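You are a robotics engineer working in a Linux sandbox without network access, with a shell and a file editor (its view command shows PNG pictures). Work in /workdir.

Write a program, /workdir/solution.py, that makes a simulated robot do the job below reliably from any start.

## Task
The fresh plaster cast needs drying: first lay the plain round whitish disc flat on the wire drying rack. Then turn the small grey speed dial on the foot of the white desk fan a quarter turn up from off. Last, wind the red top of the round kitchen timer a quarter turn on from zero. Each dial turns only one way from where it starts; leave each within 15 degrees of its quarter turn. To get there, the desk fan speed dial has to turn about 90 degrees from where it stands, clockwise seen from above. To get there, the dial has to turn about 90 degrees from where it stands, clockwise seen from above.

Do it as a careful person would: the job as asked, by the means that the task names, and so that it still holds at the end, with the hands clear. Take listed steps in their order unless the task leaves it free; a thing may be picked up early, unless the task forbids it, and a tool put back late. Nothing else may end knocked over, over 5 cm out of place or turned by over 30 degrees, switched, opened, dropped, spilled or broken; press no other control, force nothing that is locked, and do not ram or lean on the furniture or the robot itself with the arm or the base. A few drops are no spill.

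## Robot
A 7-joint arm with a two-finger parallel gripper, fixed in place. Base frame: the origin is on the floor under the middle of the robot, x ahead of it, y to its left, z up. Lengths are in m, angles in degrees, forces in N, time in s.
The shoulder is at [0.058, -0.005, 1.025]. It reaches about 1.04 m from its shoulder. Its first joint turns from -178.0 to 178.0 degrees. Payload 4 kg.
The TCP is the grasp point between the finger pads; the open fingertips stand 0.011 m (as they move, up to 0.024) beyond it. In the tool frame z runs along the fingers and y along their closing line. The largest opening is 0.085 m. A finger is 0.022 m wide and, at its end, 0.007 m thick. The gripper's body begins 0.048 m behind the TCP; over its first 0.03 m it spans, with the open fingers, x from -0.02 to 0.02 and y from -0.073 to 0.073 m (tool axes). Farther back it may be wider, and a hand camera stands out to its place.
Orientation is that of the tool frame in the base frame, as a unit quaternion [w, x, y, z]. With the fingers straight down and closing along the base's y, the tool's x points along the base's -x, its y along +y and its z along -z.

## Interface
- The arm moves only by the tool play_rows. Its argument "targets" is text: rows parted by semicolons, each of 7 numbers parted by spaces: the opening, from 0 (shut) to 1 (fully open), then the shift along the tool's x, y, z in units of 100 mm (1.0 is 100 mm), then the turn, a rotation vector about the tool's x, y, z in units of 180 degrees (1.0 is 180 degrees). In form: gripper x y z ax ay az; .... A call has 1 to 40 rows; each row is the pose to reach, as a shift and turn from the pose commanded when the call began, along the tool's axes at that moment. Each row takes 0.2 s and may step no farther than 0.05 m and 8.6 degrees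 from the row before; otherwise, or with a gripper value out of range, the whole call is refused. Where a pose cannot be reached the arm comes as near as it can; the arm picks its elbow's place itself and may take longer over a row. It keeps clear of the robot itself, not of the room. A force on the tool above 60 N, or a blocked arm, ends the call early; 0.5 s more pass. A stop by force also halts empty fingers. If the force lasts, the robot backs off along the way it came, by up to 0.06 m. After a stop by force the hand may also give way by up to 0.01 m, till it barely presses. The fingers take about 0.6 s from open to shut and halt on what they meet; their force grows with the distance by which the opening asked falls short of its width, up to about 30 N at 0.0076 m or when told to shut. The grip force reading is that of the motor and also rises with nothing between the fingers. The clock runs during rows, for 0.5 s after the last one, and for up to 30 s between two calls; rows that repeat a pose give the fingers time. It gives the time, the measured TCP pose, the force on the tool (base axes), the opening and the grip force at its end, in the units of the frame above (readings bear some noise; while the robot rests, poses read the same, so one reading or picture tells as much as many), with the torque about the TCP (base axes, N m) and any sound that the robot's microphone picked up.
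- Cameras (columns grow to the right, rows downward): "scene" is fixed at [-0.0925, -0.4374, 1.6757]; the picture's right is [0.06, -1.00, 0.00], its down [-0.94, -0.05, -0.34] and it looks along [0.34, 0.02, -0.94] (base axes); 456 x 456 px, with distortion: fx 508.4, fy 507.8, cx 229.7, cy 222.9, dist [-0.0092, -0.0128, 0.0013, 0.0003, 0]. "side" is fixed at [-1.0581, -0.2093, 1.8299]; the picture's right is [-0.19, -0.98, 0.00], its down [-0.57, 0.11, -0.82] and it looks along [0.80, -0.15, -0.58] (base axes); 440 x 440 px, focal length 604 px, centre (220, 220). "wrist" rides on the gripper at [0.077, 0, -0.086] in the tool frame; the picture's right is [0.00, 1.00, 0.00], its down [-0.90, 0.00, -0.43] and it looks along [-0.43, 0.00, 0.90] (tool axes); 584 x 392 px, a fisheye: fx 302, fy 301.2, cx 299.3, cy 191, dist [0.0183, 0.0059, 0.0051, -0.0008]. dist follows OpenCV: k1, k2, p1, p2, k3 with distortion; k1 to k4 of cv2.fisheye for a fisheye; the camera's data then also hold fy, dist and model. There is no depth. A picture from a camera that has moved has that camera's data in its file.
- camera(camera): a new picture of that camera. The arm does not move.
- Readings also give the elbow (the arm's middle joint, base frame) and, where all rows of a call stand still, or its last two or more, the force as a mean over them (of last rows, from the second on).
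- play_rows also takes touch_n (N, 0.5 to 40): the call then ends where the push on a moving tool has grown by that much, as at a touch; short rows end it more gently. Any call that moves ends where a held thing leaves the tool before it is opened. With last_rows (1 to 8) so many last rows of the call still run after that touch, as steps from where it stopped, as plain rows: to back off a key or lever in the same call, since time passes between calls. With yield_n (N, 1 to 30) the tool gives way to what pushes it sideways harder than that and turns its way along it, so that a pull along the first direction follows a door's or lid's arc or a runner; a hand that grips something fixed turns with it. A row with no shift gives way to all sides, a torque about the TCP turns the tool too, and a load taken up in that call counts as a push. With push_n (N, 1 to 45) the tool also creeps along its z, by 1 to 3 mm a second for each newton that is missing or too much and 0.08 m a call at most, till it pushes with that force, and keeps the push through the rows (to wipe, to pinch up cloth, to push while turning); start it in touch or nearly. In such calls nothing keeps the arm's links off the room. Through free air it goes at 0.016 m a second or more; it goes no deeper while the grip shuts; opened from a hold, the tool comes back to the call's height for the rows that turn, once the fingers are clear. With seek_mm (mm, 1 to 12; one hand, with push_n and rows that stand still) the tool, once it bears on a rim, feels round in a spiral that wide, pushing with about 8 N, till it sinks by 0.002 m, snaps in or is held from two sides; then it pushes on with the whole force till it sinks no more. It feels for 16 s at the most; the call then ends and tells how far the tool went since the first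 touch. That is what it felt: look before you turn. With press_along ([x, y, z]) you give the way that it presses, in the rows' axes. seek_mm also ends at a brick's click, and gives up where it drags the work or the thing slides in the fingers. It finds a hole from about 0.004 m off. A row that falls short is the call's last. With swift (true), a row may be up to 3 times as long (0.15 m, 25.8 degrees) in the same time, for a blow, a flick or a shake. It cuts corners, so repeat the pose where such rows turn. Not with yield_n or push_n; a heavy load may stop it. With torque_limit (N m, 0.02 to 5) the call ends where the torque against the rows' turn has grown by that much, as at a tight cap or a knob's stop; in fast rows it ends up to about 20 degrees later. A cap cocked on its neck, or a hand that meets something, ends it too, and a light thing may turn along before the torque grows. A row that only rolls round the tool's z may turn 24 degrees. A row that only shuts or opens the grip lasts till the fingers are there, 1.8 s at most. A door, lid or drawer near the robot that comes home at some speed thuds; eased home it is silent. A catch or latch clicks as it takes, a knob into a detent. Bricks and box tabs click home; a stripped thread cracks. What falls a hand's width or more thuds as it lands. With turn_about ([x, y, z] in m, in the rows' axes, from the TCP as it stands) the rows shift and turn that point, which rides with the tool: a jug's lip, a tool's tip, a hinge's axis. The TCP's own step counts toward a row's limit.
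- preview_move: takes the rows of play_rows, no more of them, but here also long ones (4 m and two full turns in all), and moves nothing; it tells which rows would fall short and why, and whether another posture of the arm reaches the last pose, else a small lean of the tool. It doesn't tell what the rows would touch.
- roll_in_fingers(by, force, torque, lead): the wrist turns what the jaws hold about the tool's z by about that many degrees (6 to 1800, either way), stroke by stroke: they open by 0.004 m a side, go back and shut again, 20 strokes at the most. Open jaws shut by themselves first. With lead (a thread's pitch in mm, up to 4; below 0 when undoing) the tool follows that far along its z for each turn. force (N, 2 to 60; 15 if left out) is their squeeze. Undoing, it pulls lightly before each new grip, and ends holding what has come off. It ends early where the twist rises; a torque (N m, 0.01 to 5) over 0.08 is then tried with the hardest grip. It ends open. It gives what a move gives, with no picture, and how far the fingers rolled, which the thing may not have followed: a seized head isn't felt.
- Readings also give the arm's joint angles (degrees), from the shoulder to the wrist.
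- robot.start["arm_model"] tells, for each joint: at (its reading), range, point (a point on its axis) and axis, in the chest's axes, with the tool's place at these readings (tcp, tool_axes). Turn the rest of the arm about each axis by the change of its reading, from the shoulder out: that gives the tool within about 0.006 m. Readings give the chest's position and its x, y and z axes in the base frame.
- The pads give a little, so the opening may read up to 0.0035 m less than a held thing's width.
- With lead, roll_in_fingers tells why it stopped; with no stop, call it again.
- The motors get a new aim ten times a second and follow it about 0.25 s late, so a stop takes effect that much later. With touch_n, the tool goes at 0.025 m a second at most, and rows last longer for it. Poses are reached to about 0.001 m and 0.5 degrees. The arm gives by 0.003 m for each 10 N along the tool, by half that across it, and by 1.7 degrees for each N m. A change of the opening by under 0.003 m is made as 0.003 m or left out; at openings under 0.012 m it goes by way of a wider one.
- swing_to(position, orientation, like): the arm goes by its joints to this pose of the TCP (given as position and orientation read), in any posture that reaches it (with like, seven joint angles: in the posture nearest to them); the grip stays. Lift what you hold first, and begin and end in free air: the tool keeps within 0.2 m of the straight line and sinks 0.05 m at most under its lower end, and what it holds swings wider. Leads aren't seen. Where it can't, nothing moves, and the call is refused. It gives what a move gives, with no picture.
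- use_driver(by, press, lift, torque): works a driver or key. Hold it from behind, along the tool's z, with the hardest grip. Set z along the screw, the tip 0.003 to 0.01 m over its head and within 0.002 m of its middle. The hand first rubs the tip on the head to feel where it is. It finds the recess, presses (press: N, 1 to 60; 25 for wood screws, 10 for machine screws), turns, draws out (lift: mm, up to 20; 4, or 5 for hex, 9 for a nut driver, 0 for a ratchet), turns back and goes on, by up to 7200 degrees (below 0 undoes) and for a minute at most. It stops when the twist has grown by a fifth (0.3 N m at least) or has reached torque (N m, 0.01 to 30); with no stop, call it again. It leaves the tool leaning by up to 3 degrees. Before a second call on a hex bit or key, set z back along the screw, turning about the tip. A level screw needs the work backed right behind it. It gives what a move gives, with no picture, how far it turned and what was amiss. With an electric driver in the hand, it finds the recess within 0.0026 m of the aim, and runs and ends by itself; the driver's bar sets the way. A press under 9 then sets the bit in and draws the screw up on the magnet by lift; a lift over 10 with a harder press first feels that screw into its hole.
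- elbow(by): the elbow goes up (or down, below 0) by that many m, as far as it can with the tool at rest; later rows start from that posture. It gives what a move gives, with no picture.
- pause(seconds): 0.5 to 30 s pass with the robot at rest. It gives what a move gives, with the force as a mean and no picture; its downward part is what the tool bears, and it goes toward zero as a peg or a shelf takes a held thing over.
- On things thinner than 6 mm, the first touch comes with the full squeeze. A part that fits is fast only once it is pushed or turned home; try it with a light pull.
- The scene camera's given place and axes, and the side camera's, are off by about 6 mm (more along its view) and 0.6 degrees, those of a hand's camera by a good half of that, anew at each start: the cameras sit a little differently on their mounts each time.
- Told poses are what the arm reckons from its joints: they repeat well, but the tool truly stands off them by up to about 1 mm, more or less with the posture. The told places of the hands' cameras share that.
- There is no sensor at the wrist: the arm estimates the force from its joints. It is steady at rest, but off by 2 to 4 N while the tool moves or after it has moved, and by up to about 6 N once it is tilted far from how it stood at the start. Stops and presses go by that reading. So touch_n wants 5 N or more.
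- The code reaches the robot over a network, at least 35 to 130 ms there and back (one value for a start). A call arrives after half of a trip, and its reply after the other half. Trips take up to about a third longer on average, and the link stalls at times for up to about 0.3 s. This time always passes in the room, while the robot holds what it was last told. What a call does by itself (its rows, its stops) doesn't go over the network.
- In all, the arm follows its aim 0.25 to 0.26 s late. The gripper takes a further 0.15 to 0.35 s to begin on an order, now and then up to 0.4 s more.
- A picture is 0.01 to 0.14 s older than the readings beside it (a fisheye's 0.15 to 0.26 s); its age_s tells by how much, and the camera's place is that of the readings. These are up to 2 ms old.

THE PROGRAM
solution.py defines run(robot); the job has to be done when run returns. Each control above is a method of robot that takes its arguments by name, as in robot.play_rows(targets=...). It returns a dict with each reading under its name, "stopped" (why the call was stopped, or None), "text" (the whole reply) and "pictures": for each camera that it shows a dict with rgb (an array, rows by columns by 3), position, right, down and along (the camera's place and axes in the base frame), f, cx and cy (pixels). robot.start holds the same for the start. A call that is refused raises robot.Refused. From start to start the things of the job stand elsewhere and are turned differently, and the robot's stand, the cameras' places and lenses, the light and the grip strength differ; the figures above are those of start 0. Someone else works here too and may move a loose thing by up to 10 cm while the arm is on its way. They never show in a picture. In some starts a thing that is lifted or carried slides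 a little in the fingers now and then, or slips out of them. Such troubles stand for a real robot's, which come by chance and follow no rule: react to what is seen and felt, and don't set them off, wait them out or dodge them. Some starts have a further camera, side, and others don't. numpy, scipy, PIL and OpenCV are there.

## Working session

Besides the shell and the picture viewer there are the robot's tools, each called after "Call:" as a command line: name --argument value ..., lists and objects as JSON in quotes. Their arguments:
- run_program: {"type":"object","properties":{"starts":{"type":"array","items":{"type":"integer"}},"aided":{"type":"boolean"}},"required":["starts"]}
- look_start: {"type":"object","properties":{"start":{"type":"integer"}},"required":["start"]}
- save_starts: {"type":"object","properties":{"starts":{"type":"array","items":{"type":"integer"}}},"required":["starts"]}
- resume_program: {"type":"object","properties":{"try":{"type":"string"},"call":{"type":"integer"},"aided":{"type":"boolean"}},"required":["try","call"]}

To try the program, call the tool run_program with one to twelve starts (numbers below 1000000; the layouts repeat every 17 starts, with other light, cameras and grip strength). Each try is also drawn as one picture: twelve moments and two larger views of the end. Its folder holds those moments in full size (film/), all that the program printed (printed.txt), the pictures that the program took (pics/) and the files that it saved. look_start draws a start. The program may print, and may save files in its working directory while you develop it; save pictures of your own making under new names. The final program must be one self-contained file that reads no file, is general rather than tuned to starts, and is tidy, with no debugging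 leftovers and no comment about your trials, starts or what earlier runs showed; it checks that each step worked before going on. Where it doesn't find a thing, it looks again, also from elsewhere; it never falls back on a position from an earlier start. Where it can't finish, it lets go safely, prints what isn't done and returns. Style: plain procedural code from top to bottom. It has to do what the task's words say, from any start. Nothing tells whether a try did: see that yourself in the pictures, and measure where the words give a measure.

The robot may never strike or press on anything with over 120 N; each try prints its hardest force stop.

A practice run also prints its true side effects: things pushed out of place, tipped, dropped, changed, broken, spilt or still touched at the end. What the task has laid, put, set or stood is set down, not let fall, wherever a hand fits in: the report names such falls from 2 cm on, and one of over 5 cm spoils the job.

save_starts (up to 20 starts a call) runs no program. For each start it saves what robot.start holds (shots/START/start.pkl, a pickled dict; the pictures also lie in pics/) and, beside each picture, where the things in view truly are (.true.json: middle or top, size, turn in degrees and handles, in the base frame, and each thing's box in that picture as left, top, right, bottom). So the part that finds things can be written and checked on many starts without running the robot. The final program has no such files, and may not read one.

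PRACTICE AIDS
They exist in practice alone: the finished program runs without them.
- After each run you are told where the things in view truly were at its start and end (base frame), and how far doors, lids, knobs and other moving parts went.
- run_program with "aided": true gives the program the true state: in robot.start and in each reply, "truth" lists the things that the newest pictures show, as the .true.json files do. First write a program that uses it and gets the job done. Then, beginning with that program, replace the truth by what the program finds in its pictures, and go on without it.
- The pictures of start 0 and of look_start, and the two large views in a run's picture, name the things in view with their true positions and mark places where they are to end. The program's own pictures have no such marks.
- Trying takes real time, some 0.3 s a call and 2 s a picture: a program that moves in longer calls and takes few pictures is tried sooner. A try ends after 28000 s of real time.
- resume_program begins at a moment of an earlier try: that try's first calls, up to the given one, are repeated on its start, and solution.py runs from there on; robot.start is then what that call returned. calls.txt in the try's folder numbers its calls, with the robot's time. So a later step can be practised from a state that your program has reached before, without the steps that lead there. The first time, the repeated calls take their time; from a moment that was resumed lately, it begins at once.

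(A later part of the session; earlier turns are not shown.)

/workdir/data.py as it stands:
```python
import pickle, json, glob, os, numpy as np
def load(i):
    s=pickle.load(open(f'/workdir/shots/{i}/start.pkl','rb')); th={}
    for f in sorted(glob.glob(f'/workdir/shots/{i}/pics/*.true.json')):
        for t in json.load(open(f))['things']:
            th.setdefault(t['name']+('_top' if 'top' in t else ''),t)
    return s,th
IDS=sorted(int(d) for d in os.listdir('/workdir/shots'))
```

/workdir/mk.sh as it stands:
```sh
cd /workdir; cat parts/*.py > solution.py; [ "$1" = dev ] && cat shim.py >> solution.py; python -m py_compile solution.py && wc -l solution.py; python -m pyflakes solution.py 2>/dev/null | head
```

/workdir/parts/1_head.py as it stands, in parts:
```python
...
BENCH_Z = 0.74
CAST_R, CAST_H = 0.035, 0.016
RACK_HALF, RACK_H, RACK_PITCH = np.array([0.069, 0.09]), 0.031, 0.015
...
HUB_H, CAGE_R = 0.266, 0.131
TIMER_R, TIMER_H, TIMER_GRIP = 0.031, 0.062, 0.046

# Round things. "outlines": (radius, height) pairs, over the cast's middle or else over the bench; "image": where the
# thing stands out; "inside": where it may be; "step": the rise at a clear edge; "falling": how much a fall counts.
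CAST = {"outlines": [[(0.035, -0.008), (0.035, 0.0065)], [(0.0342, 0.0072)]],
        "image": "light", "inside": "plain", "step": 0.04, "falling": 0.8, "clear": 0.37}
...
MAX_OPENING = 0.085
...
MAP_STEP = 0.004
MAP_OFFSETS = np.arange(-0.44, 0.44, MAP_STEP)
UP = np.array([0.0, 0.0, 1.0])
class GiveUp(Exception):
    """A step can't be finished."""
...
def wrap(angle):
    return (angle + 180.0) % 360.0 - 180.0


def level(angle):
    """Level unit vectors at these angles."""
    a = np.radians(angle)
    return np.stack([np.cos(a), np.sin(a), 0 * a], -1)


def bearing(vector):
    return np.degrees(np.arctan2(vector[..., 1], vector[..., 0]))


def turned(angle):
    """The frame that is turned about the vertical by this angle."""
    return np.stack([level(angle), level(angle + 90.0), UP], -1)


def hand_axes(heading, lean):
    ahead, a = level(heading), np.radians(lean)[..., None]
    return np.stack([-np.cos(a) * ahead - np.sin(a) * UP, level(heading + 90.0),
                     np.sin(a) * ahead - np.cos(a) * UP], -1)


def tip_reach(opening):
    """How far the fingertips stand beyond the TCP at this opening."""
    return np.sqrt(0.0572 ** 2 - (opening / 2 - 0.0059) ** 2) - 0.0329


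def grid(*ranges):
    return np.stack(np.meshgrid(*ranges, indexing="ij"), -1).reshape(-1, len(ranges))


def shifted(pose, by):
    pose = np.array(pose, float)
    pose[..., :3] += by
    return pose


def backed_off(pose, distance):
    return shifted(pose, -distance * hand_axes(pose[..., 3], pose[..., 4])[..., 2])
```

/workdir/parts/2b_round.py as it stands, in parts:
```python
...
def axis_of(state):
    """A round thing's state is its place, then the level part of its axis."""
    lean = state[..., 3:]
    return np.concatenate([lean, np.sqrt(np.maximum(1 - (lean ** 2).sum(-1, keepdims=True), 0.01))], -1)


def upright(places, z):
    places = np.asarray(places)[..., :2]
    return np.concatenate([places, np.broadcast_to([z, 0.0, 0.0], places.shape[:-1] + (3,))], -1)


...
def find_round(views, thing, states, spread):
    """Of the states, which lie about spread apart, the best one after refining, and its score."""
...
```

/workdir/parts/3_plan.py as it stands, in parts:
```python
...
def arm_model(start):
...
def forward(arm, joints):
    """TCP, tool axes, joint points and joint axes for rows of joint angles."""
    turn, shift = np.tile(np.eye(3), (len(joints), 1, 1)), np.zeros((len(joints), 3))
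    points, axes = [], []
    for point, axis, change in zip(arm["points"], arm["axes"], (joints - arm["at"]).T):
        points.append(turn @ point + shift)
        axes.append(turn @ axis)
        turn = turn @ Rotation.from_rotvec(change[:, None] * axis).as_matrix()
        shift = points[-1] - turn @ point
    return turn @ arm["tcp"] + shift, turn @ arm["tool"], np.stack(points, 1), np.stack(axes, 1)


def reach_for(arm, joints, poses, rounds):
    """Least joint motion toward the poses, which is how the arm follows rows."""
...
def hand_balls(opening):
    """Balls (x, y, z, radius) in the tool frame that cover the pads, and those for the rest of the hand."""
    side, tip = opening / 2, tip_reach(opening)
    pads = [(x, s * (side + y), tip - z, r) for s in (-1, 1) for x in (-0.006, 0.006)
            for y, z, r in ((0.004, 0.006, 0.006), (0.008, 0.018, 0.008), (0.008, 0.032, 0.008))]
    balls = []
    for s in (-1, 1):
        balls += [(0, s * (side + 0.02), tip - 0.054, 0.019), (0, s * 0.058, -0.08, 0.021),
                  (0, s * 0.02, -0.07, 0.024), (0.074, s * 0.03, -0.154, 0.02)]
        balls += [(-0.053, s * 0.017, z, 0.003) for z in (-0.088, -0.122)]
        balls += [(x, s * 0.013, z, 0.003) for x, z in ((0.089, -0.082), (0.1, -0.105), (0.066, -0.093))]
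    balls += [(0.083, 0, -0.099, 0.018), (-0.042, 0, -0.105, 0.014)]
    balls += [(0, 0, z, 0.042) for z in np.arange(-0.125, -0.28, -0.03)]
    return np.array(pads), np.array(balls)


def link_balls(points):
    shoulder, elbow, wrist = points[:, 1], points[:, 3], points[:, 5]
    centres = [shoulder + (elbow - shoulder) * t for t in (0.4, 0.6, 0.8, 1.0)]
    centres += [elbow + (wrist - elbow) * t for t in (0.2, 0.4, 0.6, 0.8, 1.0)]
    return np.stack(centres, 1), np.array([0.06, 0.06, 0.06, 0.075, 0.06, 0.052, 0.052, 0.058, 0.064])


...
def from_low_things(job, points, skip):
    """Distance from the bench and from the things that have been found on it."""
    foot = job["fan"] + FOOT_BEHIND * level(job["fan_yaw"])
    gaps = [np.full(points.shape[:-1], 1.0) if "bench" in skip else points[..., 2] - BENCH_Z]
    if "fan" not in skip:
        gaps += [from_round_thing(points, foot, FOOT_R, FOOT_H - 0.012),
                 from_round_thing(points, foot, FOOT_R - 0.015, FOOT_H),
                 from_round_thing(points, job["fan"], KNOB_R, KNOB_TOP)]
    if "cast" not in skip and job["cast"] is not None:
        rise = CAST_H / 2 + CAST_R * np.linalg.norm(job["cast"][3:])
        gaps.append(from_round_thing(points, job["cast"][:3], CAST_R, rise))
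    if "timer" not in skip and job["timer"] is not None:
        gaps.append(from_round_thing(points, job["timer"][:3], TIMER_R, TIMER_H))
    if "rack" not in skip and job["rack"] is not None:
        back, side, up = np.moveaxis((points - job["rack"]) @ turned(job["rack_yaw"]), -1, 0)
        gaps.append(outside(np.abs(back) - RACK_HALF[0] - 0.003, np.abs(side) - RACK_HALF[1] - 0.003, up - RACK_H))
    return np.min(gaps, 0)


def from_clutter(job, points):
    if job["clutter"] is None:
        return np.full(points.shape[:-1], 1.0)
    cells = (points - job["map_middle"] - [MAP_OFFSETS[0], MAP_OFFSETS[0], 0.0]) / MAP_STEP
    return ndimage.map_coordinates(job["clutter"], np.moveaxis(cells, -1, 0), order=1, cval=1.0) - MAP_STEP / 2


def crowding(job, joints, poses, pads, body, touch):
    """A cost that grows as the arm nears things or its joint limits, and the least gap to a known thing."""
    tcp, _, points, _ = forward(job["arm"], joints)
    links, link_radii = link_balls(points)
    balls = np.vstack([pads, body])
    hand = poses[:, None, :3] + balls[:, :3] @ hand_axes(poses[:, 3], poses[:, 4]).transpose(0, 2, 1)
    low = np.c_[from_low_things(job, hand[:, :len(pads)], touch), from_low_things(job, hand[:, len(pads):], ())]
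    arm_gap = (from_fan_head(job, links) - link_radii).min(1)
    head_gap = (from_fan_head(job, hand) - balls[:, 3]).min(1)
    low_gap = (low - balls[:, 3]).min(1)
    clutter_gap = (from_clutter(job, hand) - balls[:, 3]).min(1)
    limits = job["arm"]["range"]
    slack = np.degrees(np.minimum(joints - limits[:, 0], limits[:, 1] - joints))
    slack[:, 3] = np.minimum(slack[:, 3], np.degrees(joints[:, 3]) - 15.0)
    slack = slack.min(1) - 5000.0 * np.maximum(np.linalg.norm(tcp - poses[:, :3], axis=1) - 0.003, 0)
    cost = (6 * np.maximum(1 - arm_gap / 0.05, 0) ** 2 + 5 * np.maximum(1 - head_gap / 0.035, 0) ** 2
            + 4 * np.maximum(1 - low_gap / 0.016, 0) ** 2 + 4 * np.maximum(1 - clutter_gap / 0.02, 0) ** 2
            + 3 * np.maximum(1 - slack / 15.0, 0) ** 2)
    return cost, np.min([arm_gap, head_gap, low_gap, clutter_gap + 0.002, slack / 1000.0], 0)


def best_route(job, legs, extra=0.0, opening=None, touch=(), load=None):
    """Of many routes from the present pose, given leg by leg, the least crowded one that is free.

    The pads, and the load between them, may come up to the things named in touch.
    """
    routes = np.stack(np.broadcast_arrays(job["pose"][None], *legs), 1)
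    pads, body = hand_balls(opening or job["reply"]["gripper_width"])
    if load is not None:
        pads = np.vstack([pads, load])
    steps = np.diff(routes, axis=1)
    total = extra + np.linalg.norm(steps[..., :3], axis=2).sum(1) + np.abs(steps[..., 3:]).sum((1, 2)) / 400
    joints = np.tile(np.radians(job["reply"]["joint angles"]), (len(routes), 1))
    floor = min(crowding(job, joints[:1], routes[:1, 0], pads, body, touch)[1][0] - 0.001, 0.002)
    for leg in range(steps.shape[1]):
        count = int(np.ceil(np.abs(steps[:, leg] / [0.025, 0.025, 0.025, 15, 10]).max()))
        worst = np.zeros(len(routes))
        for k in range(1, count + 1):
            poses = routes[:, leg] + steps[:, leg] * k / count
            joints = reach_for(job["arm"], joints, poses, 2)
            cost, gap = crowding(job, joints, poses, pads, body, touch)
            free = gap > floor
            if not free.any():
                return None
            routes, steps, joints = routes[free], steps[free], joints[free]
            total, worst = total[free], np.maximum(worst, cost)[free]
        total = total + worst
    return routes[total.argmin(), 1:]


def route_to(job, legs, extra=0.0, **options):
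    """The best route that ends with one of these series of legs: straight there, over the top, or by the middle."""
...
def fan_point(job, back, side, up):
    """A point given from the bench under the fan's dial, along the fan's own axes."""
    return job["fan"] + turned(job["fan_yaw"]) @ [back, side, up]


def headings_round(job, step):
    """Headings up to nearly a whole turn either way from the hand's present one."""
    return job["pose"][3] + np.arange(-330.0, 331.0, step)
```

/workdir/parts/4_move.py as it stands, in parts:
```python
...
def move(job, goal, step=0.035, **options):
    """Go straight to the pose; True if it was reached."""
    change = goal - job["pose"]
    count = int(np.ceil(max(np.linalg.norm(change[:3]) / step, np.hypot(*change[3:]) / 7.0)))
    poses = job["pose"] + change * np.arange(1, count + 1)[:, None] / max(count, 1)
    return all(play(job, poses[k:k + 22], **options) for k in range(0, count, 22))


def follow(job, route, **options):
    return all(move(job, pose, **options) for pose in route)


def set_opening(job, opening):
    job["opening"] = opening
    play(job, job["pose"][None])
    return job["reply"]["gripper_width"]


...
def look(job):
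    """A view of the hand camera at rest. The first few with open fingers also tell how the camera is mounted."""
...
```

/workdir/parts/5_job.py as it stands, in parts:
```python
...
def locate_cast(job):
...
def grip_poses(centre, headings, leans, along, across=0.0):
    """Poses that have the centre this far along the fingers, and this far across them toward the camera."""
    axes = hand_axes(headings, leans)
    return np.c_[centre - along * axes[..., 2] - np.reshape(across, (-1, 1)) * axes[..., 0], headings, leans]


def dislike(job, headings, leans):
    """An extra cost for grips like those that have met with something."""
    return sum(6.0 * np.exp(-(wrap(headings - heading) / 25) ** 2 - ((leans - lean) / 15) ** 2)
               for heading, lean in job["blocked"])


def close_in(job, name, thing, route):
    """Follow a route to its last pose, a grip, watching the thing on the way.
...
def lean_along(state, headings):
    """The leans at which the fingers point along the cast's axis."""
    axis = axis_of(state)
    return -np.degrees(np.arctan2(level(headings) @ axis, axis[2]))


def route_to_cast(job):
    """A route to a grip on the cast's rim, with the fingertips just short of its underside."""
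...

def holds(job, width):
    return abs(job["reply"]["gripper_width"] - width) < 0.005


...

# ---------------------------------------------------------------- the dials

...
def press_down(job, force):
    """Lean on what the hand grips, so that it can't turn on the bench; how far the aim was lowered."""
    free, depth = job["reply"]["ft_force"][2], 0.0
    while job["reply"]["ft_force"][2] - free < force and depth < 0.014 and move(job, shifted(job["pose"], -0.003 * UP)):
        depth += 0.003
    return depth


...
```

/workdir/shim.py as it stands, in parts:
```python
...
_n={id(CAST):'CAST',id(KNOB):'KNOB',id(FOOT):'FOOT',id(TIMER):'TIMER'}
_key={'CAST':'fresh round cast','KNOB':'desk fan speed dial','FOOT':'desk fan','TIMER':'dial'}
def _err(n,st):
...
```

```bash
cd /workdir && cat > sim.py <<'E'
import glob,pickle,numpy as np,cv2,time
np.set_printoptions(precision=3,suppress=True,linewidth=220)
for f in sorted(glob.glob('/workdir/parts/[1-5]*.py')): exec(compile(open(f).read(),f,'exec'),globals())
from data import load
BOXES=[(0.007,-0.35,.085,.075,.098),(-.188,-.175,.04,.04,.04),(-.198,-.285,.04,.04,.04),(-.373,-.235,.085,.11,.03),(-.343,.08,.048,.048,.112),(-.458,.08,.048,.048,.112)]
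def true_job(i):
    s,th=load(i)
    k=np.array(th['desk fan speed dial']['centre']) if 'desk fan speed dial' in th else None
    f=th['desk fan']; yaw=f['yaw']; 
    if k is None: k=np.array(f['centre'])-0.062*level(yaw)
    k[2]=BENCH_Z
    job=dict(arm=arm_model(s),fan=k,fan_yaw=bearing(np.array(f['centre'])-k),blocked=[],opening=MAX_OPENING)
    job['rack']=fan_point(job,-.148,.05,0); job['rack_yaw']=job['fan_yaw']
    job['map_middle']=fan_point(job,-.15,-.1,0)
    P=(np.dstack(np.meshgrid(MAP_OFFSETS,MAP_OFFSETS,[0],indexing='ij'))+job['map_middle']-k)@turned(job['fan_yaw'])
    tops=np.zeros(P.shape[:2])
    for u,v,a,b,h in BOXES:
        r=0.012
        tops=np.maximum(tops,h*(np.hypot(np.maximum(np.abs(P[...,0]-u)-a+r,0),np.maximum(np.abs(P[...,1]-v)-b+r,0))<r))
    job['tops']=tops; job['clutter']=ndimage.distance_transform_edt(np.arange(0.0,0.2,MAP_STEP)>=tops[...,None],MAP_STEP)
    L=i%17
    T={7:(-.08,-.173),12:(-.052,-.206),14:(-.23,-.387),16:(-.093,-.179),13:(-.069,-.22)}.get(L,(-.257,-.145))
    C={0:(-.058,-.178),1:(-.028,-.192),2:(-.068,-.162),3:(-.025,-.166),4:(-.053,-.198),5:(-.053,-.209),6:(.023,-.209),8:(-.057,-.192),9:(-.038,-.22),10:(-.03,-.165),11:(-.048,-.213),15:(-.092,-.178),13:(.044,-.185)}.get(L,(-.158,-.09))
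    job['timer']=upright(fan_point(job,*T,0),BENCH_Z); job['T']=T; job['C']=C
    put_cast(job,*C); put_hand(job,np.r_[fan_point(job,-.16,-.1,.24),job['fan_yaw']-20,20])
    return job
def put_cast(job,u,v): job['cast']=upright(fan_point(job,u,v,0),BENCH_Z+CAST_H/2)
def put_hand(job,pose):
    d=bearing(pose[:3]-job['arm']['points'][0])
    seed=np.radians([[wrap(d),20,0,80,0,80,wrap(pose[3]-d-180)]])
    j=reach_for(job['arm'],seed,pose[None],20)[0]
    job['pose']=pose; job['reply']={'joint angles':np.degrees(j),'gripper_width':MAX_OPENING}
def free_spot(job,u,v):
    if np.hypot(u-.062,v)<.105+.037: return False
    if np.hypot(u-job['T'][0],v-job['T'][1])<.068: return False
    for a,b,c,d,h in BOXES+[(-.148,.05,.073,.092,0)]:
        if np.hypot(max(abs(u-a)-c,0),max(abs(v-b)-d,0))<.039: return False
    return u<.2
E
cat > s_map.py <<'E'
from sim import *
import sys
for i in map(int,sys.argv[1:]):
    job=true_job(i); print('layout',i,'shoulder',(job['arm']['points'][1]-job['fan'])@turned(job['fan_yaw']),job['C'])
    us=np.arange(-.16,.15,.02); print('      ',' '.join('%7.2f'%u for u in us))
    for v in np.arange(-.11,-.25,-.02):
        row=[]
        for u in us:
            if not free_spot(job,u,v): row.append('      .'); continue
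            put_cast(job,u,v); r=route_to_cast(job)
            row.append('   ----' if r is None else '%4d/%2d'%(r[-1,3]-job['fan_yaw'],r[-1,4]))
        print('%6.2f'%v,' '.join(row))
E
(python s_map.py 9 13 > /tmp/a.txt &  python s_map.py 6 14 > /tmp/b.txt; wait); cat /tmp/a.txt /tmp/b.txt
```

```text
layout 9 shoulder [-0.188  0.534  0.285] (-0.038, -0.22)
         -0.16   -0.14   -0.12   -0.10   -0.08   -0.06   -0.04   -0.02   -0.00    0.02    0.04    0.06    0.08    0.10    0.12    0.14
 -0.11       .       .       .   40/10   30/10  -20/20   20/20       .       .       .       .       .       .       .       .       .
 -0.13       .       .       .  -10/10  -10/10  -20/20   10/20   10/30   20/20       .       .       .       .       .    ----    ----
 -0.15       .       .       .  -10/10  -20/10  -20/20  -10/20  -20/30    0/30    0/40    ----    ----    ----    ----    ----    ----
 -0.17       .       .       .  -10/10  -20/10  -20/20  -20/20  -10/20  -10/30    0/30    0/40    0/40    0/40    0/40    ----    ----
 -0.19       .       .       .  -20/10  -30/10  -20/20  -30/20  -30/30  -20/30  -20/40  -20/40  -10/40  -10/40  -10/40    ----    ----
 -0.21       .       .       .  -20/20  -40/10  -40/20  -40/20  -40/40  -40/40  -30/40  150/-50  160/-50  160/-50    ----    ----    ----
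 -0.23       .       .       .  -30/20  -30/20  -50/20  -60/40  -50/40  130/-50  140/-50  140/-50    ----    ----    ----    ----    ----
 -0.25       .       .       .       .       .       .       .       .       .       .       .       .       .       .       .    ----
layout 13 shoulder [-0.237  0.481  0.285] (0.044, -0.185)
         -0.16   -0.14   -0.12   -0.10   -0.08   -0.06   -0.04   -0.02   -0.00    0.02    0.04    0.06    0.08    0.10    0.12    0.14
 -0.11       .       .       .   60/10   50/10  -20/20   30/20       .       .       .       .       .       .       .       .       .
 -0.13       .       .       .  -20/10   60/10  -40/30   40/20   30/20   20/30       .       .       .       .       .    ----    ----
 -0.15       .       .       .  -20/10  -40/20   60/10   40/10   30/20   20/30   10/30    ----    ----    ----    ----    ----    ----
 -0.17       .       .       .       .       .       .       .   30/10   10/20    0/30    0/30  -10/40  -10/40    0/40  190/-50  190/-50
 -0.19       .       .       .       .       .       .       .       .    0/20  -10/30  -10/40  -10/40  -10/40  170/-50  180/-50  180/-50
 -0.21       .       .       .       .       .       .       .       .    ----    ----    ----    ----  160/-50    ----    ----    ----
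 -0.23       .       .       .       .       .       .       .       .    ----    ----    ----    ----    ----    ----    ----    ----
 -0.25       .       .       .       .       .       .       .       .       .       .       .       .       .       .       .    ----
layout 6 shoulder [-0.151  0.498  0.285] (0.023, -0.209)
         -0.16   -0.14   -0.12   -0.10   -0.08   -0.06   -0.04   -0.02   -0.00    0.02    0.04    0.06    0.08    0.10    0.12    0.14
 -0.11       .       .       .   40/10   30/10   30/20   30/20       .       .       .       .       .       .       .       .       .
 -0.13       .       .       .  -10/10  -10/10  -20/20   10/20   30/20   20/30       .       .       .       .       .    ----    ----
 -0.15       .       .       .  -10/10  -20/10   20/10  -10/20   20/20   10/30   20/30   20/30    ----    ----    ----    ----    ----
 -0.17       .       .       .  -10/10  -20/10   10/10  -20/20    0/20   10/20    0/30   10/30    0/40   10/40   10/40   10/40  190/-50
 -0.19       .       .       .  -20/10  -20/10  -20/20  -30/20  -30/30  -20/30  -20/40  -20/40  -10/40  -10/40    0/40    0/40  180/-50
 -0.21       .       .       .  -10/10  -30/10  -40/20  -40/20  -40/40  -40/40  -30/40  150/-50    ----    ----    ----    ----    ----
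 -0.23       .       .       .  -20/10  -30/10  -50/20  -60/40  -50/40  130/-50  140/-50  140/-50    ----    ----    ----    ----    ----
 -0.25       .       .       .       .       .       .       .       .       .       .       .       .       .       .       .    ----
layout 14 shoulder [-0.455  0.34   0.285] (-0.158, -0.09)
         -0.16   -0.14   -0.12   -0.10   -0.08   -0.06   -0.04   -0.02   -0.00    0.02    0.04    0.06    0.08    0.10    0.12    0.14
 -0.11       .       .       .   40/10   30/10   30/20   30/20       .       .       .       .       .       .       .       .       .
 -0.13       .       .       .  -10/10  -10/10  -20/20   10/20   50/20   40/30       .       .       .       .       .    ----    ----
 -0.15       .       .       .  -10/10  -20/10   20/10  -10/20   20/20   40/20   30/30   30/30   30/30  210/-40    ----   20/40   20/40
 -0.17       .       .       .  -10/10  -20/10    0/10   30/10    0/20   10/20    0/30   10/30    0/40   10/40   10/40   10/40   10/40
 -0.19       .       .       .  -20/ 0  -20/10  -20/20  -30/20  -30/30  -20/30  -20/40  -20/40  -10/40  -10/40    0/40    0/40  180/-50
 -0.21       .       .       .  -20/ 0  -30/10  -40/10  -40/20  -40/40  -40/40  -30/40  -30/40    ----    ----    ----    ----    ----
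 -0.23       .       .       .  -20/10  -30/10  -50/20  -60/40  -50/40  -50/40    ----    ----    ----    ----    ----    ----    ----
 -0.25       .       .       .       .       .       .       .       .       .       .       .       .       .       .       .    ----
```

```bash
cd /workdir && python - <<'E'
import re
p='parts/3_plan.py'; s=open(p).read()
s=s.replace("(0, s * 0.058, -0.08, 0.021),","(0, s * (0.046 + 0.28 * side), -0.08, 0.021),")
s=s.replace('''    pads, body = hand_balls(opening or job["reply"]["gripper_width"])''','''    pads, body = hand_balls(job["reply"]["gripper_width"] if opening is None else opening)''')
open(p,'w').write(s)
p='parts/5_job.py'; s=open(p).read()
s=s.replace('''def holds(job, width):''','''def way_out(job):
    """The slide over the bench that takes the cast toward the rack and into the open, without meeting anything."""
    ways, lengths = grid(np.arange(0.0, 360.0, 10.0), [0.05, 0.08, 0.11]).T
    slides = lengths[:, None] * level(ways)
    paths = job["cast"][:3] + slides[:, None] * np.linspace(0.0, 1.0, 12)[:, None]
    gaps = np.minimum(from_low_things(job, paths, ("cast", "bench")), from_clutter(job, paths)) - CAST_R
    cost = np.linalg.norm(paths[:, -1] - job["rack"], axis=1) + 3 * np.maximum(0.045 - gaps[:, -1], 0)
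    cost += 100 * np.maximum(np.minimum(gaps[:, 0], 0.01) - gaps.min(1), 0)
    return slides[cost.argmin()]


def route_to_slide(job, slide):
    """A route to the cast's top, from where the shut fingertips can draw it along."""
    headings, leans = grid(headings_round(job, 10.0), np.arange(-50.0, 41.0, 10.0)).T
    spot = job["cast"][:3] + 0.018 * slide / np.linalg.norm(slide) + CAST_H / 2 * UP
    presses = grip_poses(spot, headings, leans, tip_reach(0.0), -0.011 * np.sign(leans))
    extra = (leans / 50) ** 2 + dislike(job, headings, leans)
    route = route_to(job, [backed_off(presses, 0.09), presses, shifted(presses, slide)], extra, opening=0.0, touch=("cast",))
    return None if route is None else route[:-1]


def holds(job, width):''')
open(p,'w').write(s)
E
cat > s_map2.py <<'E'
from sim import *
import sys
def gaps(job,route,opening,touch):
    pads,body=hand_balls(opening); j=np.radians([job['reply']['joint angles']]); p=job['pose']
    for r in route:
        for t in np.linspace(0,1,8)[1:]: j=reach_for(job['arm'],j,(p+(r-p)*t)[None],3)
        p=r
    return crowding(job,j,p[None],pads,body,touch)
for i in map(int,sys.argv[1:]):
    job=true_job(i); print('layout',i,'shoulder',(job['arm']['points'][1]-job['fan'])@turned(job['fan_yaw']),job['C'])
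    us=np.arange(-.02,.15,.02); print('      ',' '.join('%24.2f'%u for u in us))
    for v in np.arange(-.15,-.25,-.02):
        row=[]
        for u in us:
            if not free_spot(job,u,v): row.append('%24s'%'.'); continue
            put_cast(job,u,v); s=way_out(job); r=route_to_slide(job,s); sf=(s@turned(job['fan_yaw'])+[u,v,0])*100
            g=route_to_cast(job)
            t='%4.1f'%gaps(job,g,.085,('cast','bench'))[0][0] if g is not None else '  --'
            row.append(t+('%20s'%'----' if r is None else '%4d/%3d %4.1f>%3d,%3d'%(r[-1,3]-job['fan_yaw'],r[-1,4],gaps(job,r,0,('cast',))[0][0],sf[0],sf[1])))
        print('%6.2f'%v,' '.join(row))
E
(python s_map2.py 9 13 > /tmp/a.txt &  python s_map2.py 6 1 > /tmp/b.txt; wait); cat /tmp/a.txt /tmp/b.txt
```

```text
layout 9 shoulder [-0.188  0.534  0.285] (-0.038, -0.22)
                          -0.02                     0.00                     0.02                     0.04                     0.06                     0.08                     0.10                     0.12                     0.14
 -0.15  0.0 -20/ 20  0.6> -6,-13  0.7   0/ 20  0.6> -7,-12  2.8  10/ 20  0.6> -8,-11   -- -10/ 30  1.4> -6,-13   --   0/ 30  1.4> -5,-15   --   0/ 30  2.5> -2,-16   --                ----   --                ----   --                ----
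 -0.17  0.0 -20/ 20  0.6> -8,-11  0.0 -10/ 20  0.6> -6,-13  0.0   0/ 20  0.6> -7,-11  0.1 -10/ 30  1.4> -6,-13  0.6   0/ 30  1.4> -4,-15  1.2   0/ 30  1.5> -3,-17  2.2   0/ 30  3.6> -1,-17   --                ----   --                ----
 -0.19  0.1 -20/ 20  0.6> -7,-12  0.2 -10/ 20  0.6> -6,-13  0.0 -10/ 20  0.6> -7,-13  0.0 -20/ 30  1.4> -6,-15  1.1 -10/ 30  1.4> -4,-15  1.2 -10/ 30  1.9> -2,-17  2.7 180/-40  4.5>  0,-17   --                ----   --                ----
 -0.21  0.3 -20/ 20  0.6> -7,-11  0.0 -20/ 20  0.6> -7,-12  1.5 -10/ 20  0.8> -6,-13  1.3 -20/ 30  1.4> -5,-15  4.0 -10/ 30  1.4> -3,-15  4.0 -10/ 30  2.0> -2,-17   -- 170/-40  2.7>  0,-17   -- 170/-40  2.8>  1,-19   -- -10/ 40  4.3>  3,-19
 -0.23  1.7 -30/ 20  0.6> -7,-13  1.3 -30/ 20  0.7> -7,-14  2.9 -20/ 20  1.6> -5,-14  3.0 -20/ 30  1.9> -4,-15   -- -20/ 30  2.4> -3,-17   -- -20/ 30  3.5> -1,-17   -- -20/ 40  2.8>  0,-17   --                ----   --                ----
layout 13 shoulder [-0.237  0.481  0.285] (0.044, -0.185)
                          -0.02                     0.00                     0.02                     0.04                     0.06                     0.08                     0.10                     0.12                     0.14
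 -0.15  0.6 -20/ 20  0.6> -8,-11  1.6  10/ 20  0.6> -6,-11  2.0  20/ 20  0.6> -8,-11   --  10/ 30  1.4> -6,-13   -- -30/ 40  3.8>  1,-16   --   0/ 30  2.1>  4,-18   --                ----   --                ----   --                ----
 -0.17  2.1 -30/ 20  0.6> -7,-10  0.7 -20/ 20  1.4> -6,-11  0.6   0/ 20  0.7> -7,-11  2.1  20/ 20  0.7> -5,-11  1.4   0/ 30  1.4> -4,-13  2.9  10/ 20  3.7>  3,-17  2.6   0/ 30  3.3>  0,-15  0.7                ----  0.8                ----
 -0.19                        .  5.2 -30/ 30  2.9> -1,-14  3.8 -30/ 30  2.2> -6,-11  3.2  10/ 20  0.6> -4,-11  3.3  10/ 20  1.4> -3,-13  2.5  10/ 20  3.1>  3,-18  1.7 -20/ 40  4.2>  0,-15  3.1                ----  2.2                ----
 -0.21                        .   --   0/ 20  2.8>  4,-18   --  10/ 10  2.7> -1,-14   --                ----   -- -10/ 30  1.4> -2,-13  4.7 -20/ 40  2.4>  3,-18   -- -20/ 40  3.0>  5,-18   --                ----   --                ----
 -0.23                        .   --                ----   -- -10/ 20  2.6>  3,-18   -- -20/ 30  1.4>  3,-18   -- -20/ 40  2.4>  4,-18   -- -20/ 40  2.4>  4,-19   -- -20/ 40  2.6>  3,-17   -- -20/ 40  4.4>  2,-17   --                ----
layout 6 shoulder [-0.151  0.498  0.285] (0.023, -0.209)
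                          -0.02                     0.00                     0.02                     0.04                     0.06                     0.08                     0.10                     0.12                     0.14
 -0.15  0.0  30/ 10  0.5> -6,-13  0.1  10/ 20  0.6> -7,-11  0.8  20/ 20  0.6> -5,-14  2.9  20/ 20  1.0> -6,-14   --  10/ 30  1.4> -4,-15   --  10/ 30  1.4> -2,-15   --  10/ 30  2.9>  0,-17   --  10/ 30  6.1>  1,-17   --  10/ 40  3.1>  3,-17
 -0.17  0.0  30/ 10  0.5> -7,-11  0.1 -10/ 20  0.6> -7,-13  0.0  10/ 20  0.6> -7,-12  0.1  10/ 20  0.9> -6,-14  0.6  10/ 30  1.4> -4,-16  0.5  10/ 30  1.4> -2,-16  0.8  10/ 30  2.0>  0,-17  2.2  10/ 30  3.9>  1,-17  0.8                ----
 -0.19  0.1  10/ 10  0.4> -6,-12  0.3 -10/ 20  0.6> -7,-11  0.1   0/ 20  0.6> -7,-12  0.1  10/ 20  0.8> -5,-14  1.3   0/ 30  1.4> -4,-16  1.3   0/ 30  1.4> -2,-16  3.6   0/ 30  2.3>  0,-18  5.2 180/-40  3.0>  1,-18  2.4                ----
 -0.21  0.2   0/ 10  0.4> -6,-14  0.0 -20/ 20  0.6> -7,-13  1.6 -10/ 20  0.6> -7,-14  1.4   0/ 20  1.8> -5,-14   -- -10/ 30  1.5> -3,-16   -- -10/ 30  1.8> -1,-16   -- -10/ 30  3.6>  0,-18   -- 170/-40  2.8>  1,-18   -- -10/ 40  4.1>  3,-18
 -0.23  1.8 -20/ 20  0.6> -6,-13  1.4 -30/ 20  0.7> -6,-13  3.1 -20/ 20  1.6> -5,-15  3.2 -20/ 30  2.2> -5,-16   -- -20/ 30  2.2> -3,-16   -- -20/ 30  3.7> -1,-18   -- 160/-40  3.0>  0,-18   -- -20/ 40  4.4>  2,-18   --                ----Traceback (most recent call last):
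  File "/workdir/s_map2.py", line 10, in <module>
    job=true_job(i); print('layout',i,'shoulder',(job['arm']['points'][1]-job['fan'])@turned(job['fan_yaw']),job['C'])
  File "/workdir/sim.py", line 9, in true_job
    f=th['desk fan']; yaw=f['yaw'];
      ~~^^^^^^^^^^^^
KeyError: 'desk fan'
```

```bash
cd /workdir && python - <<'E'
p='parts/5_job.py'; s=open(p).read()
a=s.index('def way_out(job):'); b=s.index('# ---------------------------------------------------------------- the dials')
new='''def route_to_slide(job, length):
    """A slide that takes the cast into the open, and a route that brings the shut fingertips just over its top."""
    slides = length * level(np.arange(0.0, 360.0, 10.0))
    paths = job["cast"][:3] + slides[:, None] * np.linspace(0.0, 1.0, 12)[:, None]
    gaps = np.minimum(from_low_things(job, paths, ("cast", "bench")), from_clutter(job, paths)) - CAST_R
    cost = np.linalg.norm(paths[:, -1] - job["rack"], axis=1) + 3 * np.maximum(0.045 - gaps[:, -1], 0)
    cost += 100 * np.maximum(np.minimum(gaps[:, 0], 0.01) - gaps.min(1), 0)
    slide, axis = slides[cost.argmin()], axis_of(job["cast"])
    spot = job["cast"][:3] + 0.018 * (slide - (slide @ axis) * axis) / length + (CAST_H / 2 + 0.003) * axis
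    headings, leans = grid(headings_round(job, 10.0), np.arange(-50.0, 41.0, 10.0)).T
    presses = grip_poses(spot, headings, leans, tip_reach(0.0), 0.011 * np.sign(leans))
    extra = (leans / 50) ** 2 + dislike(job, headings, leans)
    legs = [backed_off(presses, 0.09), presses, shifted(presses, slide)]
    return slide, route_to(job, legs, extra, opening=0.0, touch=("cast",))


def slide_cast(job):
    """Draw the cast out of a spot that is too tight for the open fingers, with the shut ones on its top."""
    for length in (0.1, 0.07, 0.04):
        slide, route = route_to_slide(job, length)
        if route is None:
            continue
        set_opening(job, 0.0)
        if close_in(job, "cast", CAST, route[:-1]) == "there":
            height = job["pose"][2]
            press_down(job, 7.0)
            if move(job, shifted(job["pose"], slide), 0.006):
                job["cast"] = job["cast"] + upright(slide, 0.0)
            move(job, np.r_[job["pose"][:2], height + 0.005, job["pose"][3:]])
            move(job, backed_off(job["pose"], 0.07))
        return
    raise GiveUp("there is no free way to the cast")


def holds(job, width):
    return abs(job["reply"]["gripper_width"] - width) < 0.005


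def see_held_cast(job, was):
    """Where the cast now sits in the fingers, given its state at an earlier pose of the hand."""
    state, pose = was
    turn = hand_axes(job["pose"][3], job["pose"][4]) @ hand_axes(pose[3], pose[4]).T
    guess = np.r_[job["pose"][:3] + turn @ (state[:3] - pose[:3]), (turn @ axis_of(state))[:2]]
    spread = np.array([0.003, 0.003, 0.003, 0.1, 0.1])
    states = guess + 1.3 * spread * np.random.default_rng(0).standard_normal((6000, 5))
    seen, score = find_round([look(job)], CAST, states, spread)
    return (seen if score > CAST["clear"] else guess), job["pose"]


def route_to_rack(job, held):
    """A low route that brings the held cast just over the rack, as level as the hand can hold it there."""
    (state, pose), side = held, level(job["rack_yaw"] + 90.0)
    goal = job["rack"] + 0.02 * side * np.sign(side @ level(job["fan_yaw"] + 90.0)) + CARRY_H * UP
    headings, tilts, aside, up = grid(headings_round(job, 15.0), [-15.0, 0.0, 15.0],
                                      np.arange(-0.08, 0.081, 0.04), [0.0, 0.03]).T
    leans = pose[4] - lean_along(state, pose[3]) + tilts
    axes = hand_axes(pose[3], pose[4])
    places = goal + 0.0006 * np.abs(tilts)[:, None] * UP - hand_axes(headings, leans) @ ((state[:3] - pose[:3]) @ axes)
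    ends = np.c_[places, headings, leans]
    bends = shifted((pose + ends) / 2, aside[:, None] * level(bearing(goal - state[:3]) + 90.0) + up[:, None] * UP)
    rim = state[:3] + 0.027 * np.cross(axis_of(state), level(np.arange(0.0, 360.0, 30.0)))
    load = np.c_[(rim - pose[:3]) @ axes, np.full(len(rim), 0.008)]
    return best_route(job, [bends, ends], np.abs(tilts) / 5 + 100 * up, load=load)


def carry_cast(job):
    """Lift the gripped cast and carry it to the rack, for as long as it stays held. There, make up for any slip."""
    held, job["cast"] = (job["cast"], job["pose"]), None
    lift = BENCH_Z + CARRY_H + CAST_R * np.linalg.norm(held[0][3:]) - held[0][2]
    if not move(job, shifted(job["pose"], max(lift, 0.012) * UP), 0.015):
        return
    for _ in range(2):
        if not holds(job, 2 * CAST_R):
            return
        held = see_held_cast(job, held)
        route = route_to_rack(job, held)
        if route is None or not follow(job, route, step=0.025):
            return


def set_down(job):
    """If the hand holds the cast, lower it till it rests on something."""
    if holds(job, 2 * CAST_R):
        move(job, shifted(job["pose"], (BENCH_Z + 0.005 - job["pose"][2]) * UP), 0.002, touch_n=6)


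def let_go(job, distance=0.09):
    set_opening(job, MAX_OPENING)
    move(job, backed_off(job["pose"], distance))


def lies_on_rack(job):
    state = job["cast"]
    within = np.abs((state[:3] - job["rack"]) @ turned(job["rack_yaw"]))[:2] < RACK_HALF - CAST_R + 0.005
    return within.all() and abs(state[2] - BENCH_Z - RACK_H - CAST_H / 2) < 0.007 and np.linalg.norm(state[3:]) < 0.1


def lay_cast(job):
    outcome = "lost"
    for _ in range(12):
        if outcome != "moved":
            locate_cast(job)
            if lies_on_rack(job):
                return
        route = route_to_cast(job)
        if route is None and outcome != "moved":
            slide_cast(job)
            set_opening(job, MAX_OPENING)
        outcome = "lost" if route is None else close_in(job, "cast", CAST, route)
        if outcome == "there":
            set_opening(job, 0.0)
            if holds(job, 2 * CAST_R):
                carry_cast(job)
                set_down(job)
            job["cast"] = upright(job["pose"], BENCH_Z + CAST_H / 2)
            let_go(job)
    raise GiveUp("the cast doesn't stay on the rack")


'''
s=s[:a]+new+s[b:]
s=s.replace('''    while job["reply"]["ft_force"][2] - free < force and depth < 0.014 and move(job, shifted(job["pose"], -0.003 * UP)):
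        depth += 0.003''','''    while job["reply"]["ft_force"][2] - free < force and depth < 0.014 and move(job, shifted(job["pose"], -0.002 * UP)):
        depth += 0.002''')
open(p,'w').write(s)
p='parts/1_head.py'; s=open(p).read()
s=s.replace("TIMER_R, TIMER_H, TIMER_GRIP = 0.031, 0.062, 0.046\n","TIMER_R, TIMER_H, TIMER_GRIP = 0.031, 0.062, 0.046\nCARRY_H = RACK_H + CAST_H / 2 + 0.015\n")
open(p,'w').write(s)
p='parts/3_plan.py'; s=open(p).read()
s=s.replace("clutter_gap + 0.002,","clutter_gap,")
open(p,'w').write(s)
E
cat > s_map3.py <<'E'
from sim import *
import sys
def go(job,route):
    j=np.radians([job['reply']['joint angles']]); p=job['pose']
    for r in route:
        for t in np.linspace(0,1,8)[1:]: j=reach_for(job['arm'],j,(p+(r-p)*t)[None],3)
        p=r
    job['pose']=p; job['reply']=dict(job['reply'],**{'joint angles':np.degrees(j[0])})
for i in map(int,sys.argv[1:]):
    job=true_job(i); print('layout',i,'shoulder',(job['arm']['points'][1]-job['fan'])@turned(job['fan_yaw']),job['C'])
    p0=job['pose']
    us=job['C'][0]+np.arange(-.08,.101,.03); print('      ',' '.join('%24.2f'%u for u in us))
    for v in job['C'][1]+np.array([.02,0,-.015]):
        row=[]
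        for u in us:
            if not free_spot(job,u,v): row.append('%24s'%'.'); continue
            put_hand(job,p0); put_cast(job,u,v); g=route_to_cast(job)
            if g is None:
                for L in (.1,.07,.04):
                    s,r=route_to_slide(job,L)
                    if r is not None: break
                row.append('%24s'%('NONE' if r is None else 'slide %.2f %d/%d'%(L,r[-1,3]-job['fan_yaw'],r[-1,4]))); continue
            go(job,g); st=job['cast'].copy(); job['cast']=None; job['reply']['gripper_width']=.068
            lift=BENCH_Z+CARRY_H-st[2]; go(job,[shifted(job['pose'],lift*UP)]); st[2]+=lift
            r=route_to_rack(job,(st,job['pose']))
            row.append('%24s'%('%d/%d > '%(g[-1,3]-job['fan_yaw'],g[-1,4])+('NOCARRY' if r is None else '%d/%d%s'%(r[-1,3]-job['fan_yaw'],r[-1,4],' up' if r[0,2]>(r[1,2]+job['pose'][2])/2+.01 else ''))))
        print('%6.2f'%v,' '.join(row))
E
sed -i "s/    s,th=load(i)/    while 'desk fan' not in load(i)[1]: i+=17\n    s,th=load(i)/" sim.py
(python s_map3.py 0 2 4 6 9 12 14 > /tmp/a.txt 2>&1 &  python s_map3.py 1 3 5 7 11 13 16 > /tmp/b.txt 2>&1; wait); cat /tmp/a.txt /tmp/b.txt
```

```text
layout 0 shoulder [-0.185  0.48   0.285] (-0.058, -0.178)
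                          -0.14                    -0.11                    -0.08                    -0.05                    -0.02                     0.01                     0.04
 -0.16                        .              0/10 > 0/10          -20/10 > -20/10          -20/20 > -20/20            10/20 > 10/20            10/30 > 25/30            20/30 > 80/30
 -0.18                        .           -10/10 > 20/10          -20/10 > -20/10          -20/20 > -20/20          -10/20 > -10/20           -10/30 > 35/30           -10/40 > 35/40
 -0.19                        .            -10/0 > -10/0          -20/10 > -20/10          -30/20 > -30/20          -30/30 > -45/30           -30/40 > 45/40           -20/40 > 40/40
layout 2 shoulder [-0.185  0.53   0.285] (-0.068, -0.162)
                          -0.15                    -0.12                    -0.09                    -0.06                    -0.03                     0.00                     0.03
 -0.14                        .                        .          -20/10 > -20/10          -20/20 > -20/20            10/20 > 10/20            10/30 > 40/30        slide 0.10 -20/40
 -0.16                        .                        .          -20/10 > -20/10          -20/20 > -20/20          -10/20 > -10/20           -10/30 > 35/30             0/40 > 45/40
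 -0.18                        .                        .          -20/10 > -20/10          -20/20 > -20/20          -10/20 > -10/20           -10/30 > 35/30           -10/40 > 35/40
layout 4 shoulder [-0.188  0.533  0.285] (-0.053, -0.198)
                          -0.13                    -0.10                    -0.07                    -0.04                    -0.01                     0.02                     0.05
 -0.18                        .          -10/10 > -10/10          -20/10 > -20/10          -20/20 > -20/20          -10/20 > -10/20           -10/30 > 35/30           -10/40 > 65/40
 -0.20                        .          -30/10 > -30/10          -30/10 > -30/10          -30/20 > -30/20          -30/30 > -45/30           -30/40 > 45/40           -20/40 > 55/40
 -0.21                        .          -20/20 > -20/20          -30/20 > -30/20          -40/20 > -25/20          -40/40 > -55/40           -30/40 > 45/40        150/-50 > 225/-50
layout 6 shoulder [-0.151  0.498  0.285] (0.023, -0.209)
                          -0.06                    -0.03                     0.00                     0.03                     0.06                     0.09                     0.12
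 -0.19          -20/20 > -20/20          -20/20 > -20/20           -20/30 > 25/30           -20/40 > 40/40           -10/40 > 80/40             0/40 > 75/40        180/-50 > 225/-50
 -0.21          -40/20 > -40/20          -40/30 > -40/30           -40/40 > 35/40        150/-50 > 225/-50          slide 0.10 0/30       slide 0.10 170/-50          slide 0.10 0/40
 -0.22          -50/20 > -35/20           -50/40 > 40/40        140/-50 > 215/-50        140/-50 > 215/-50        slide 0.10 -20/40        slide 0.10 -20/40       slide 0.10 170/-50
layout 9 shoulder [-0.188  0.534  0.285] (-0.038, -0.22)
                          -0.12                    -0.09                    -0.06                    -0.03                     0.00                     0.03                     0.06
 -0.20                        .          -30/10 > -30/10          -30/20 > -30/20          -40/30 > -40/30           -30/40 > 45/40           -20/40 > 40/40        160/-50 > 220/-50
 -0.22                        .          -30/20 > -30/20          -50/20 > -35/20          -50/40 > -50/40          -40/40 > -55/40        140/-50 > 215/-50        slide 0.10 -20/40
 -0.23                        .          -30/20 > -30/20          -60/30 > -60/30        120/-50 > 210/-50        130/-50 > 220/-50        slide 0.10 -30/40       slide 0.10 160/-50
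layout 12 shoulder [-0.188  0.533  0.284] (-0.158, -0.09)
                          -0.24                    -0.21                    -0.18                    -0.15                    -0.12                    -0.09                    -0.06
 -0.07                        .                        .                        .                        .                        .                        .                        .
 -0.09          -90/10 > -75/10            -70/0 > -70/0            -80/0 > -80/0          -80/10 > -80/10            70/10 > 70/10          -60/30 > -75/30            -10/20 > 5/20
 -0.10                        .                        .                        .                        .            60/10 > 60/10            60/10 > 60/10          -20/20 > -35/20
layout 14 shoulder [-0.455  0.34   0.285] (-0.158, -0.09)
                          -0.24                    -0.21                    -0.18                    -0.15                    -0.12                    -0.09                    -0.06
 -0.07                        .                        .                        .                        .                        .                        .                        .
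 -0.09              80/0 > 80/0              80/0 > 80/0              70/0 > 70/0              70/0 > 70/0            70/10 > 70/10            70/20 > 70/20            70/30 > 70/30
 -0.10                        .                        .                        .                        .            50/10 > 50/10            50/10 > 50/10            40/20 > 40/20
layout 1 shoulder [-0.156  0.491  0.285] (-0.028, -0.192)
                          -0.11                    -0.08                    -0.05                    -0.02                     0.01                     0.04                     0.07
 -0.17             0/10 > 15/10          -20/10 > -20/10          -20/20 > -20/20              0/20 > 0/20             0/30 > 30/30            10/30 > 25/30             0/40 > 75/40
 -0.19           -10/10 > 20/10          -20/10 > -20/10          -30/20 > -30/20          -30/30 > -45/30           -30/40 > 45/40           -20/40 > 40/40           -10/40 > 80/40
 -0.21           -10/10 > 20/10          -30/10 > -30/10          -40/20 > -25/20           -40/40 > 35/40           -30/40 > 45/40           -30/40 > 90/40        160/-50 > 220/-50
layout 3 shoulder [-0.154  0.538  0.285] (-0.025, -0.166)
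                          -0.11                    -0.08                    -0.05                    -0.02                     0.01                     0.04                     0.07
 -0.15              0/10 > 0/10          -10/10 > -10/10          -20/20 > -20/20             0/30 > 30/30             0/40 > 45/40       slide 0.10 180/-50          slide 0.10 0/40
 -0.17          -10/10 > -10/10          -10/10 > -10/10          -20/20 > -20/20           -20/30 > 25/30             0/30 > 30/30             0/40 > 45/40             0/40 > 30/40
 -0.18          -20/10 > -20/10          -20/10 > -20/10          -20/20 > -20/20          -10/20 > -10/20           -10/30 > 35/30           -10/40 > 35/40           -10/40 > 50/40
layout 5 shoulder [-0.187  0.481  0.285] (-0.053, -0.209)
                          -0.13                    -0.10                    -0.07                    -0.04                    -0.01                     0.02                     0.05
 -0.19                        .          -20/10 > -20/10          -20/10 > -20/10          -30/20 > -30/20          -20/30 > -35/30           -20/40 > 40/40           -10/40 > 35/40
 -0.21                        .           -20/10 > 25/10          -30/10 > -30/10          -40/20 > -10/20           -40/40 > 35/40           -30/40 > 45/40        150/-50 > 225/-50
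 -0.22                        .           -20/10 > 25/10          -40/10 > -40/10          -50/30 > -35/30        130/-50 > 220/-50        140/-50 > 230/-50        slide 0.10 -20/40
layout 7 shoulder [-0.186  0.48   0.285] (-0.158, -0.09)
                          -0.24                    -0.21                    -0.18                    -0.15                    -0.12                    -0.09                    -0.06
 -0.07                        .                        .                        .                        .                        .                        .                        .
 -0.09          -90/10 > -90/10            -70/0 > -70/0            -80/0 > -80/0          -80/10 > -80/10            80/10 > 80/10          -60/30 > -45/30            50/20 > 50/20
 -0.10                        .                        .                        .                        .            90/10 > 90/10            70/10 > 70/10            50/20 > 50/20
layout 11 shoulder [-0.188  0.485  0.285] (-0.048, -0.213)
                          -0.13                    -0.10                    -0.07                    -0.04                    -0.01                     0.02                     0.05
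 -0.19                        .          -20/10 > -20/10          -20/10 > -20/10          -30/20 > -30/20          -20/30 > -35/30           -20/40 > 40/40           -20/40 > 70/40
 -0.21                        .          -20/10 > -20/10          -30/10 > -30/10           -50/40 > 40/40           -40/40 > 35/40        150/-50 > 225/-50        150/-50 > 225/-50
 -0.23                        .          -20/10 > -20/10          -50/20 > -50/20          -50/30 > -35/30        130/-50 > 220/-50        140/-50 > 215/-50        slide 0.10 -20/40
layout 13 shoulder [-0.237  0.481  0.285] (0.044, -0.185)
                          -0.04                    -0.01                     0.02                     0.05                     0.08                     0.11                     0.14
 -0.17                        .            20/20 > 95/20             0/30 > 75/30             0/40 > 45/40             0/40 > 45/40        190/-50 > NOCARRY       slide 0.04 190/-50
 -0.18                        .             0/20 > 60/20           -10/30 > 65/30           -10/40 > 35/40           -10/40 > 65/40        180/-50 > 240/-50        180/-50 > 240/-50
 -0.20                        .                        .           -20/30 > 85/30           -20/40 > 70/40        slide 0.10 -10/40        slide 0.10 -10/40       slide 0.04 180/-50
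layout 16 shoulder [-0.187  0.481  0.285] (-0.158, -0.09)
                          -0.24                    -0.21                    -0.18                    -0.15                    -0.12                    -0.09                    -0.06
 -0.07                        .                        .                        .                        .                        .                        .                        .
 -0.09          -90/10 > -90/10            -70/0 > -70/0            -80/0 > -80/0          -80/10 > -80/10            70/10 > 70/10            60/20 > 60/20            50/20 > 50/20
 -0.10                        .                        .                        .                        .            80/10 > 80/10            60/10 > 60/10            40/20 > 40/20
```

```bash
cd /workdir && sed -i 's/fit = (twist < 0.25) \& (askew > -55) \& (askew < 45)/fit = (twist < 0.25) \& (np.abs(askew) < 45)/' parts/5_job.py && sh mk.sh dev
```

```text
1193 solution.py
```

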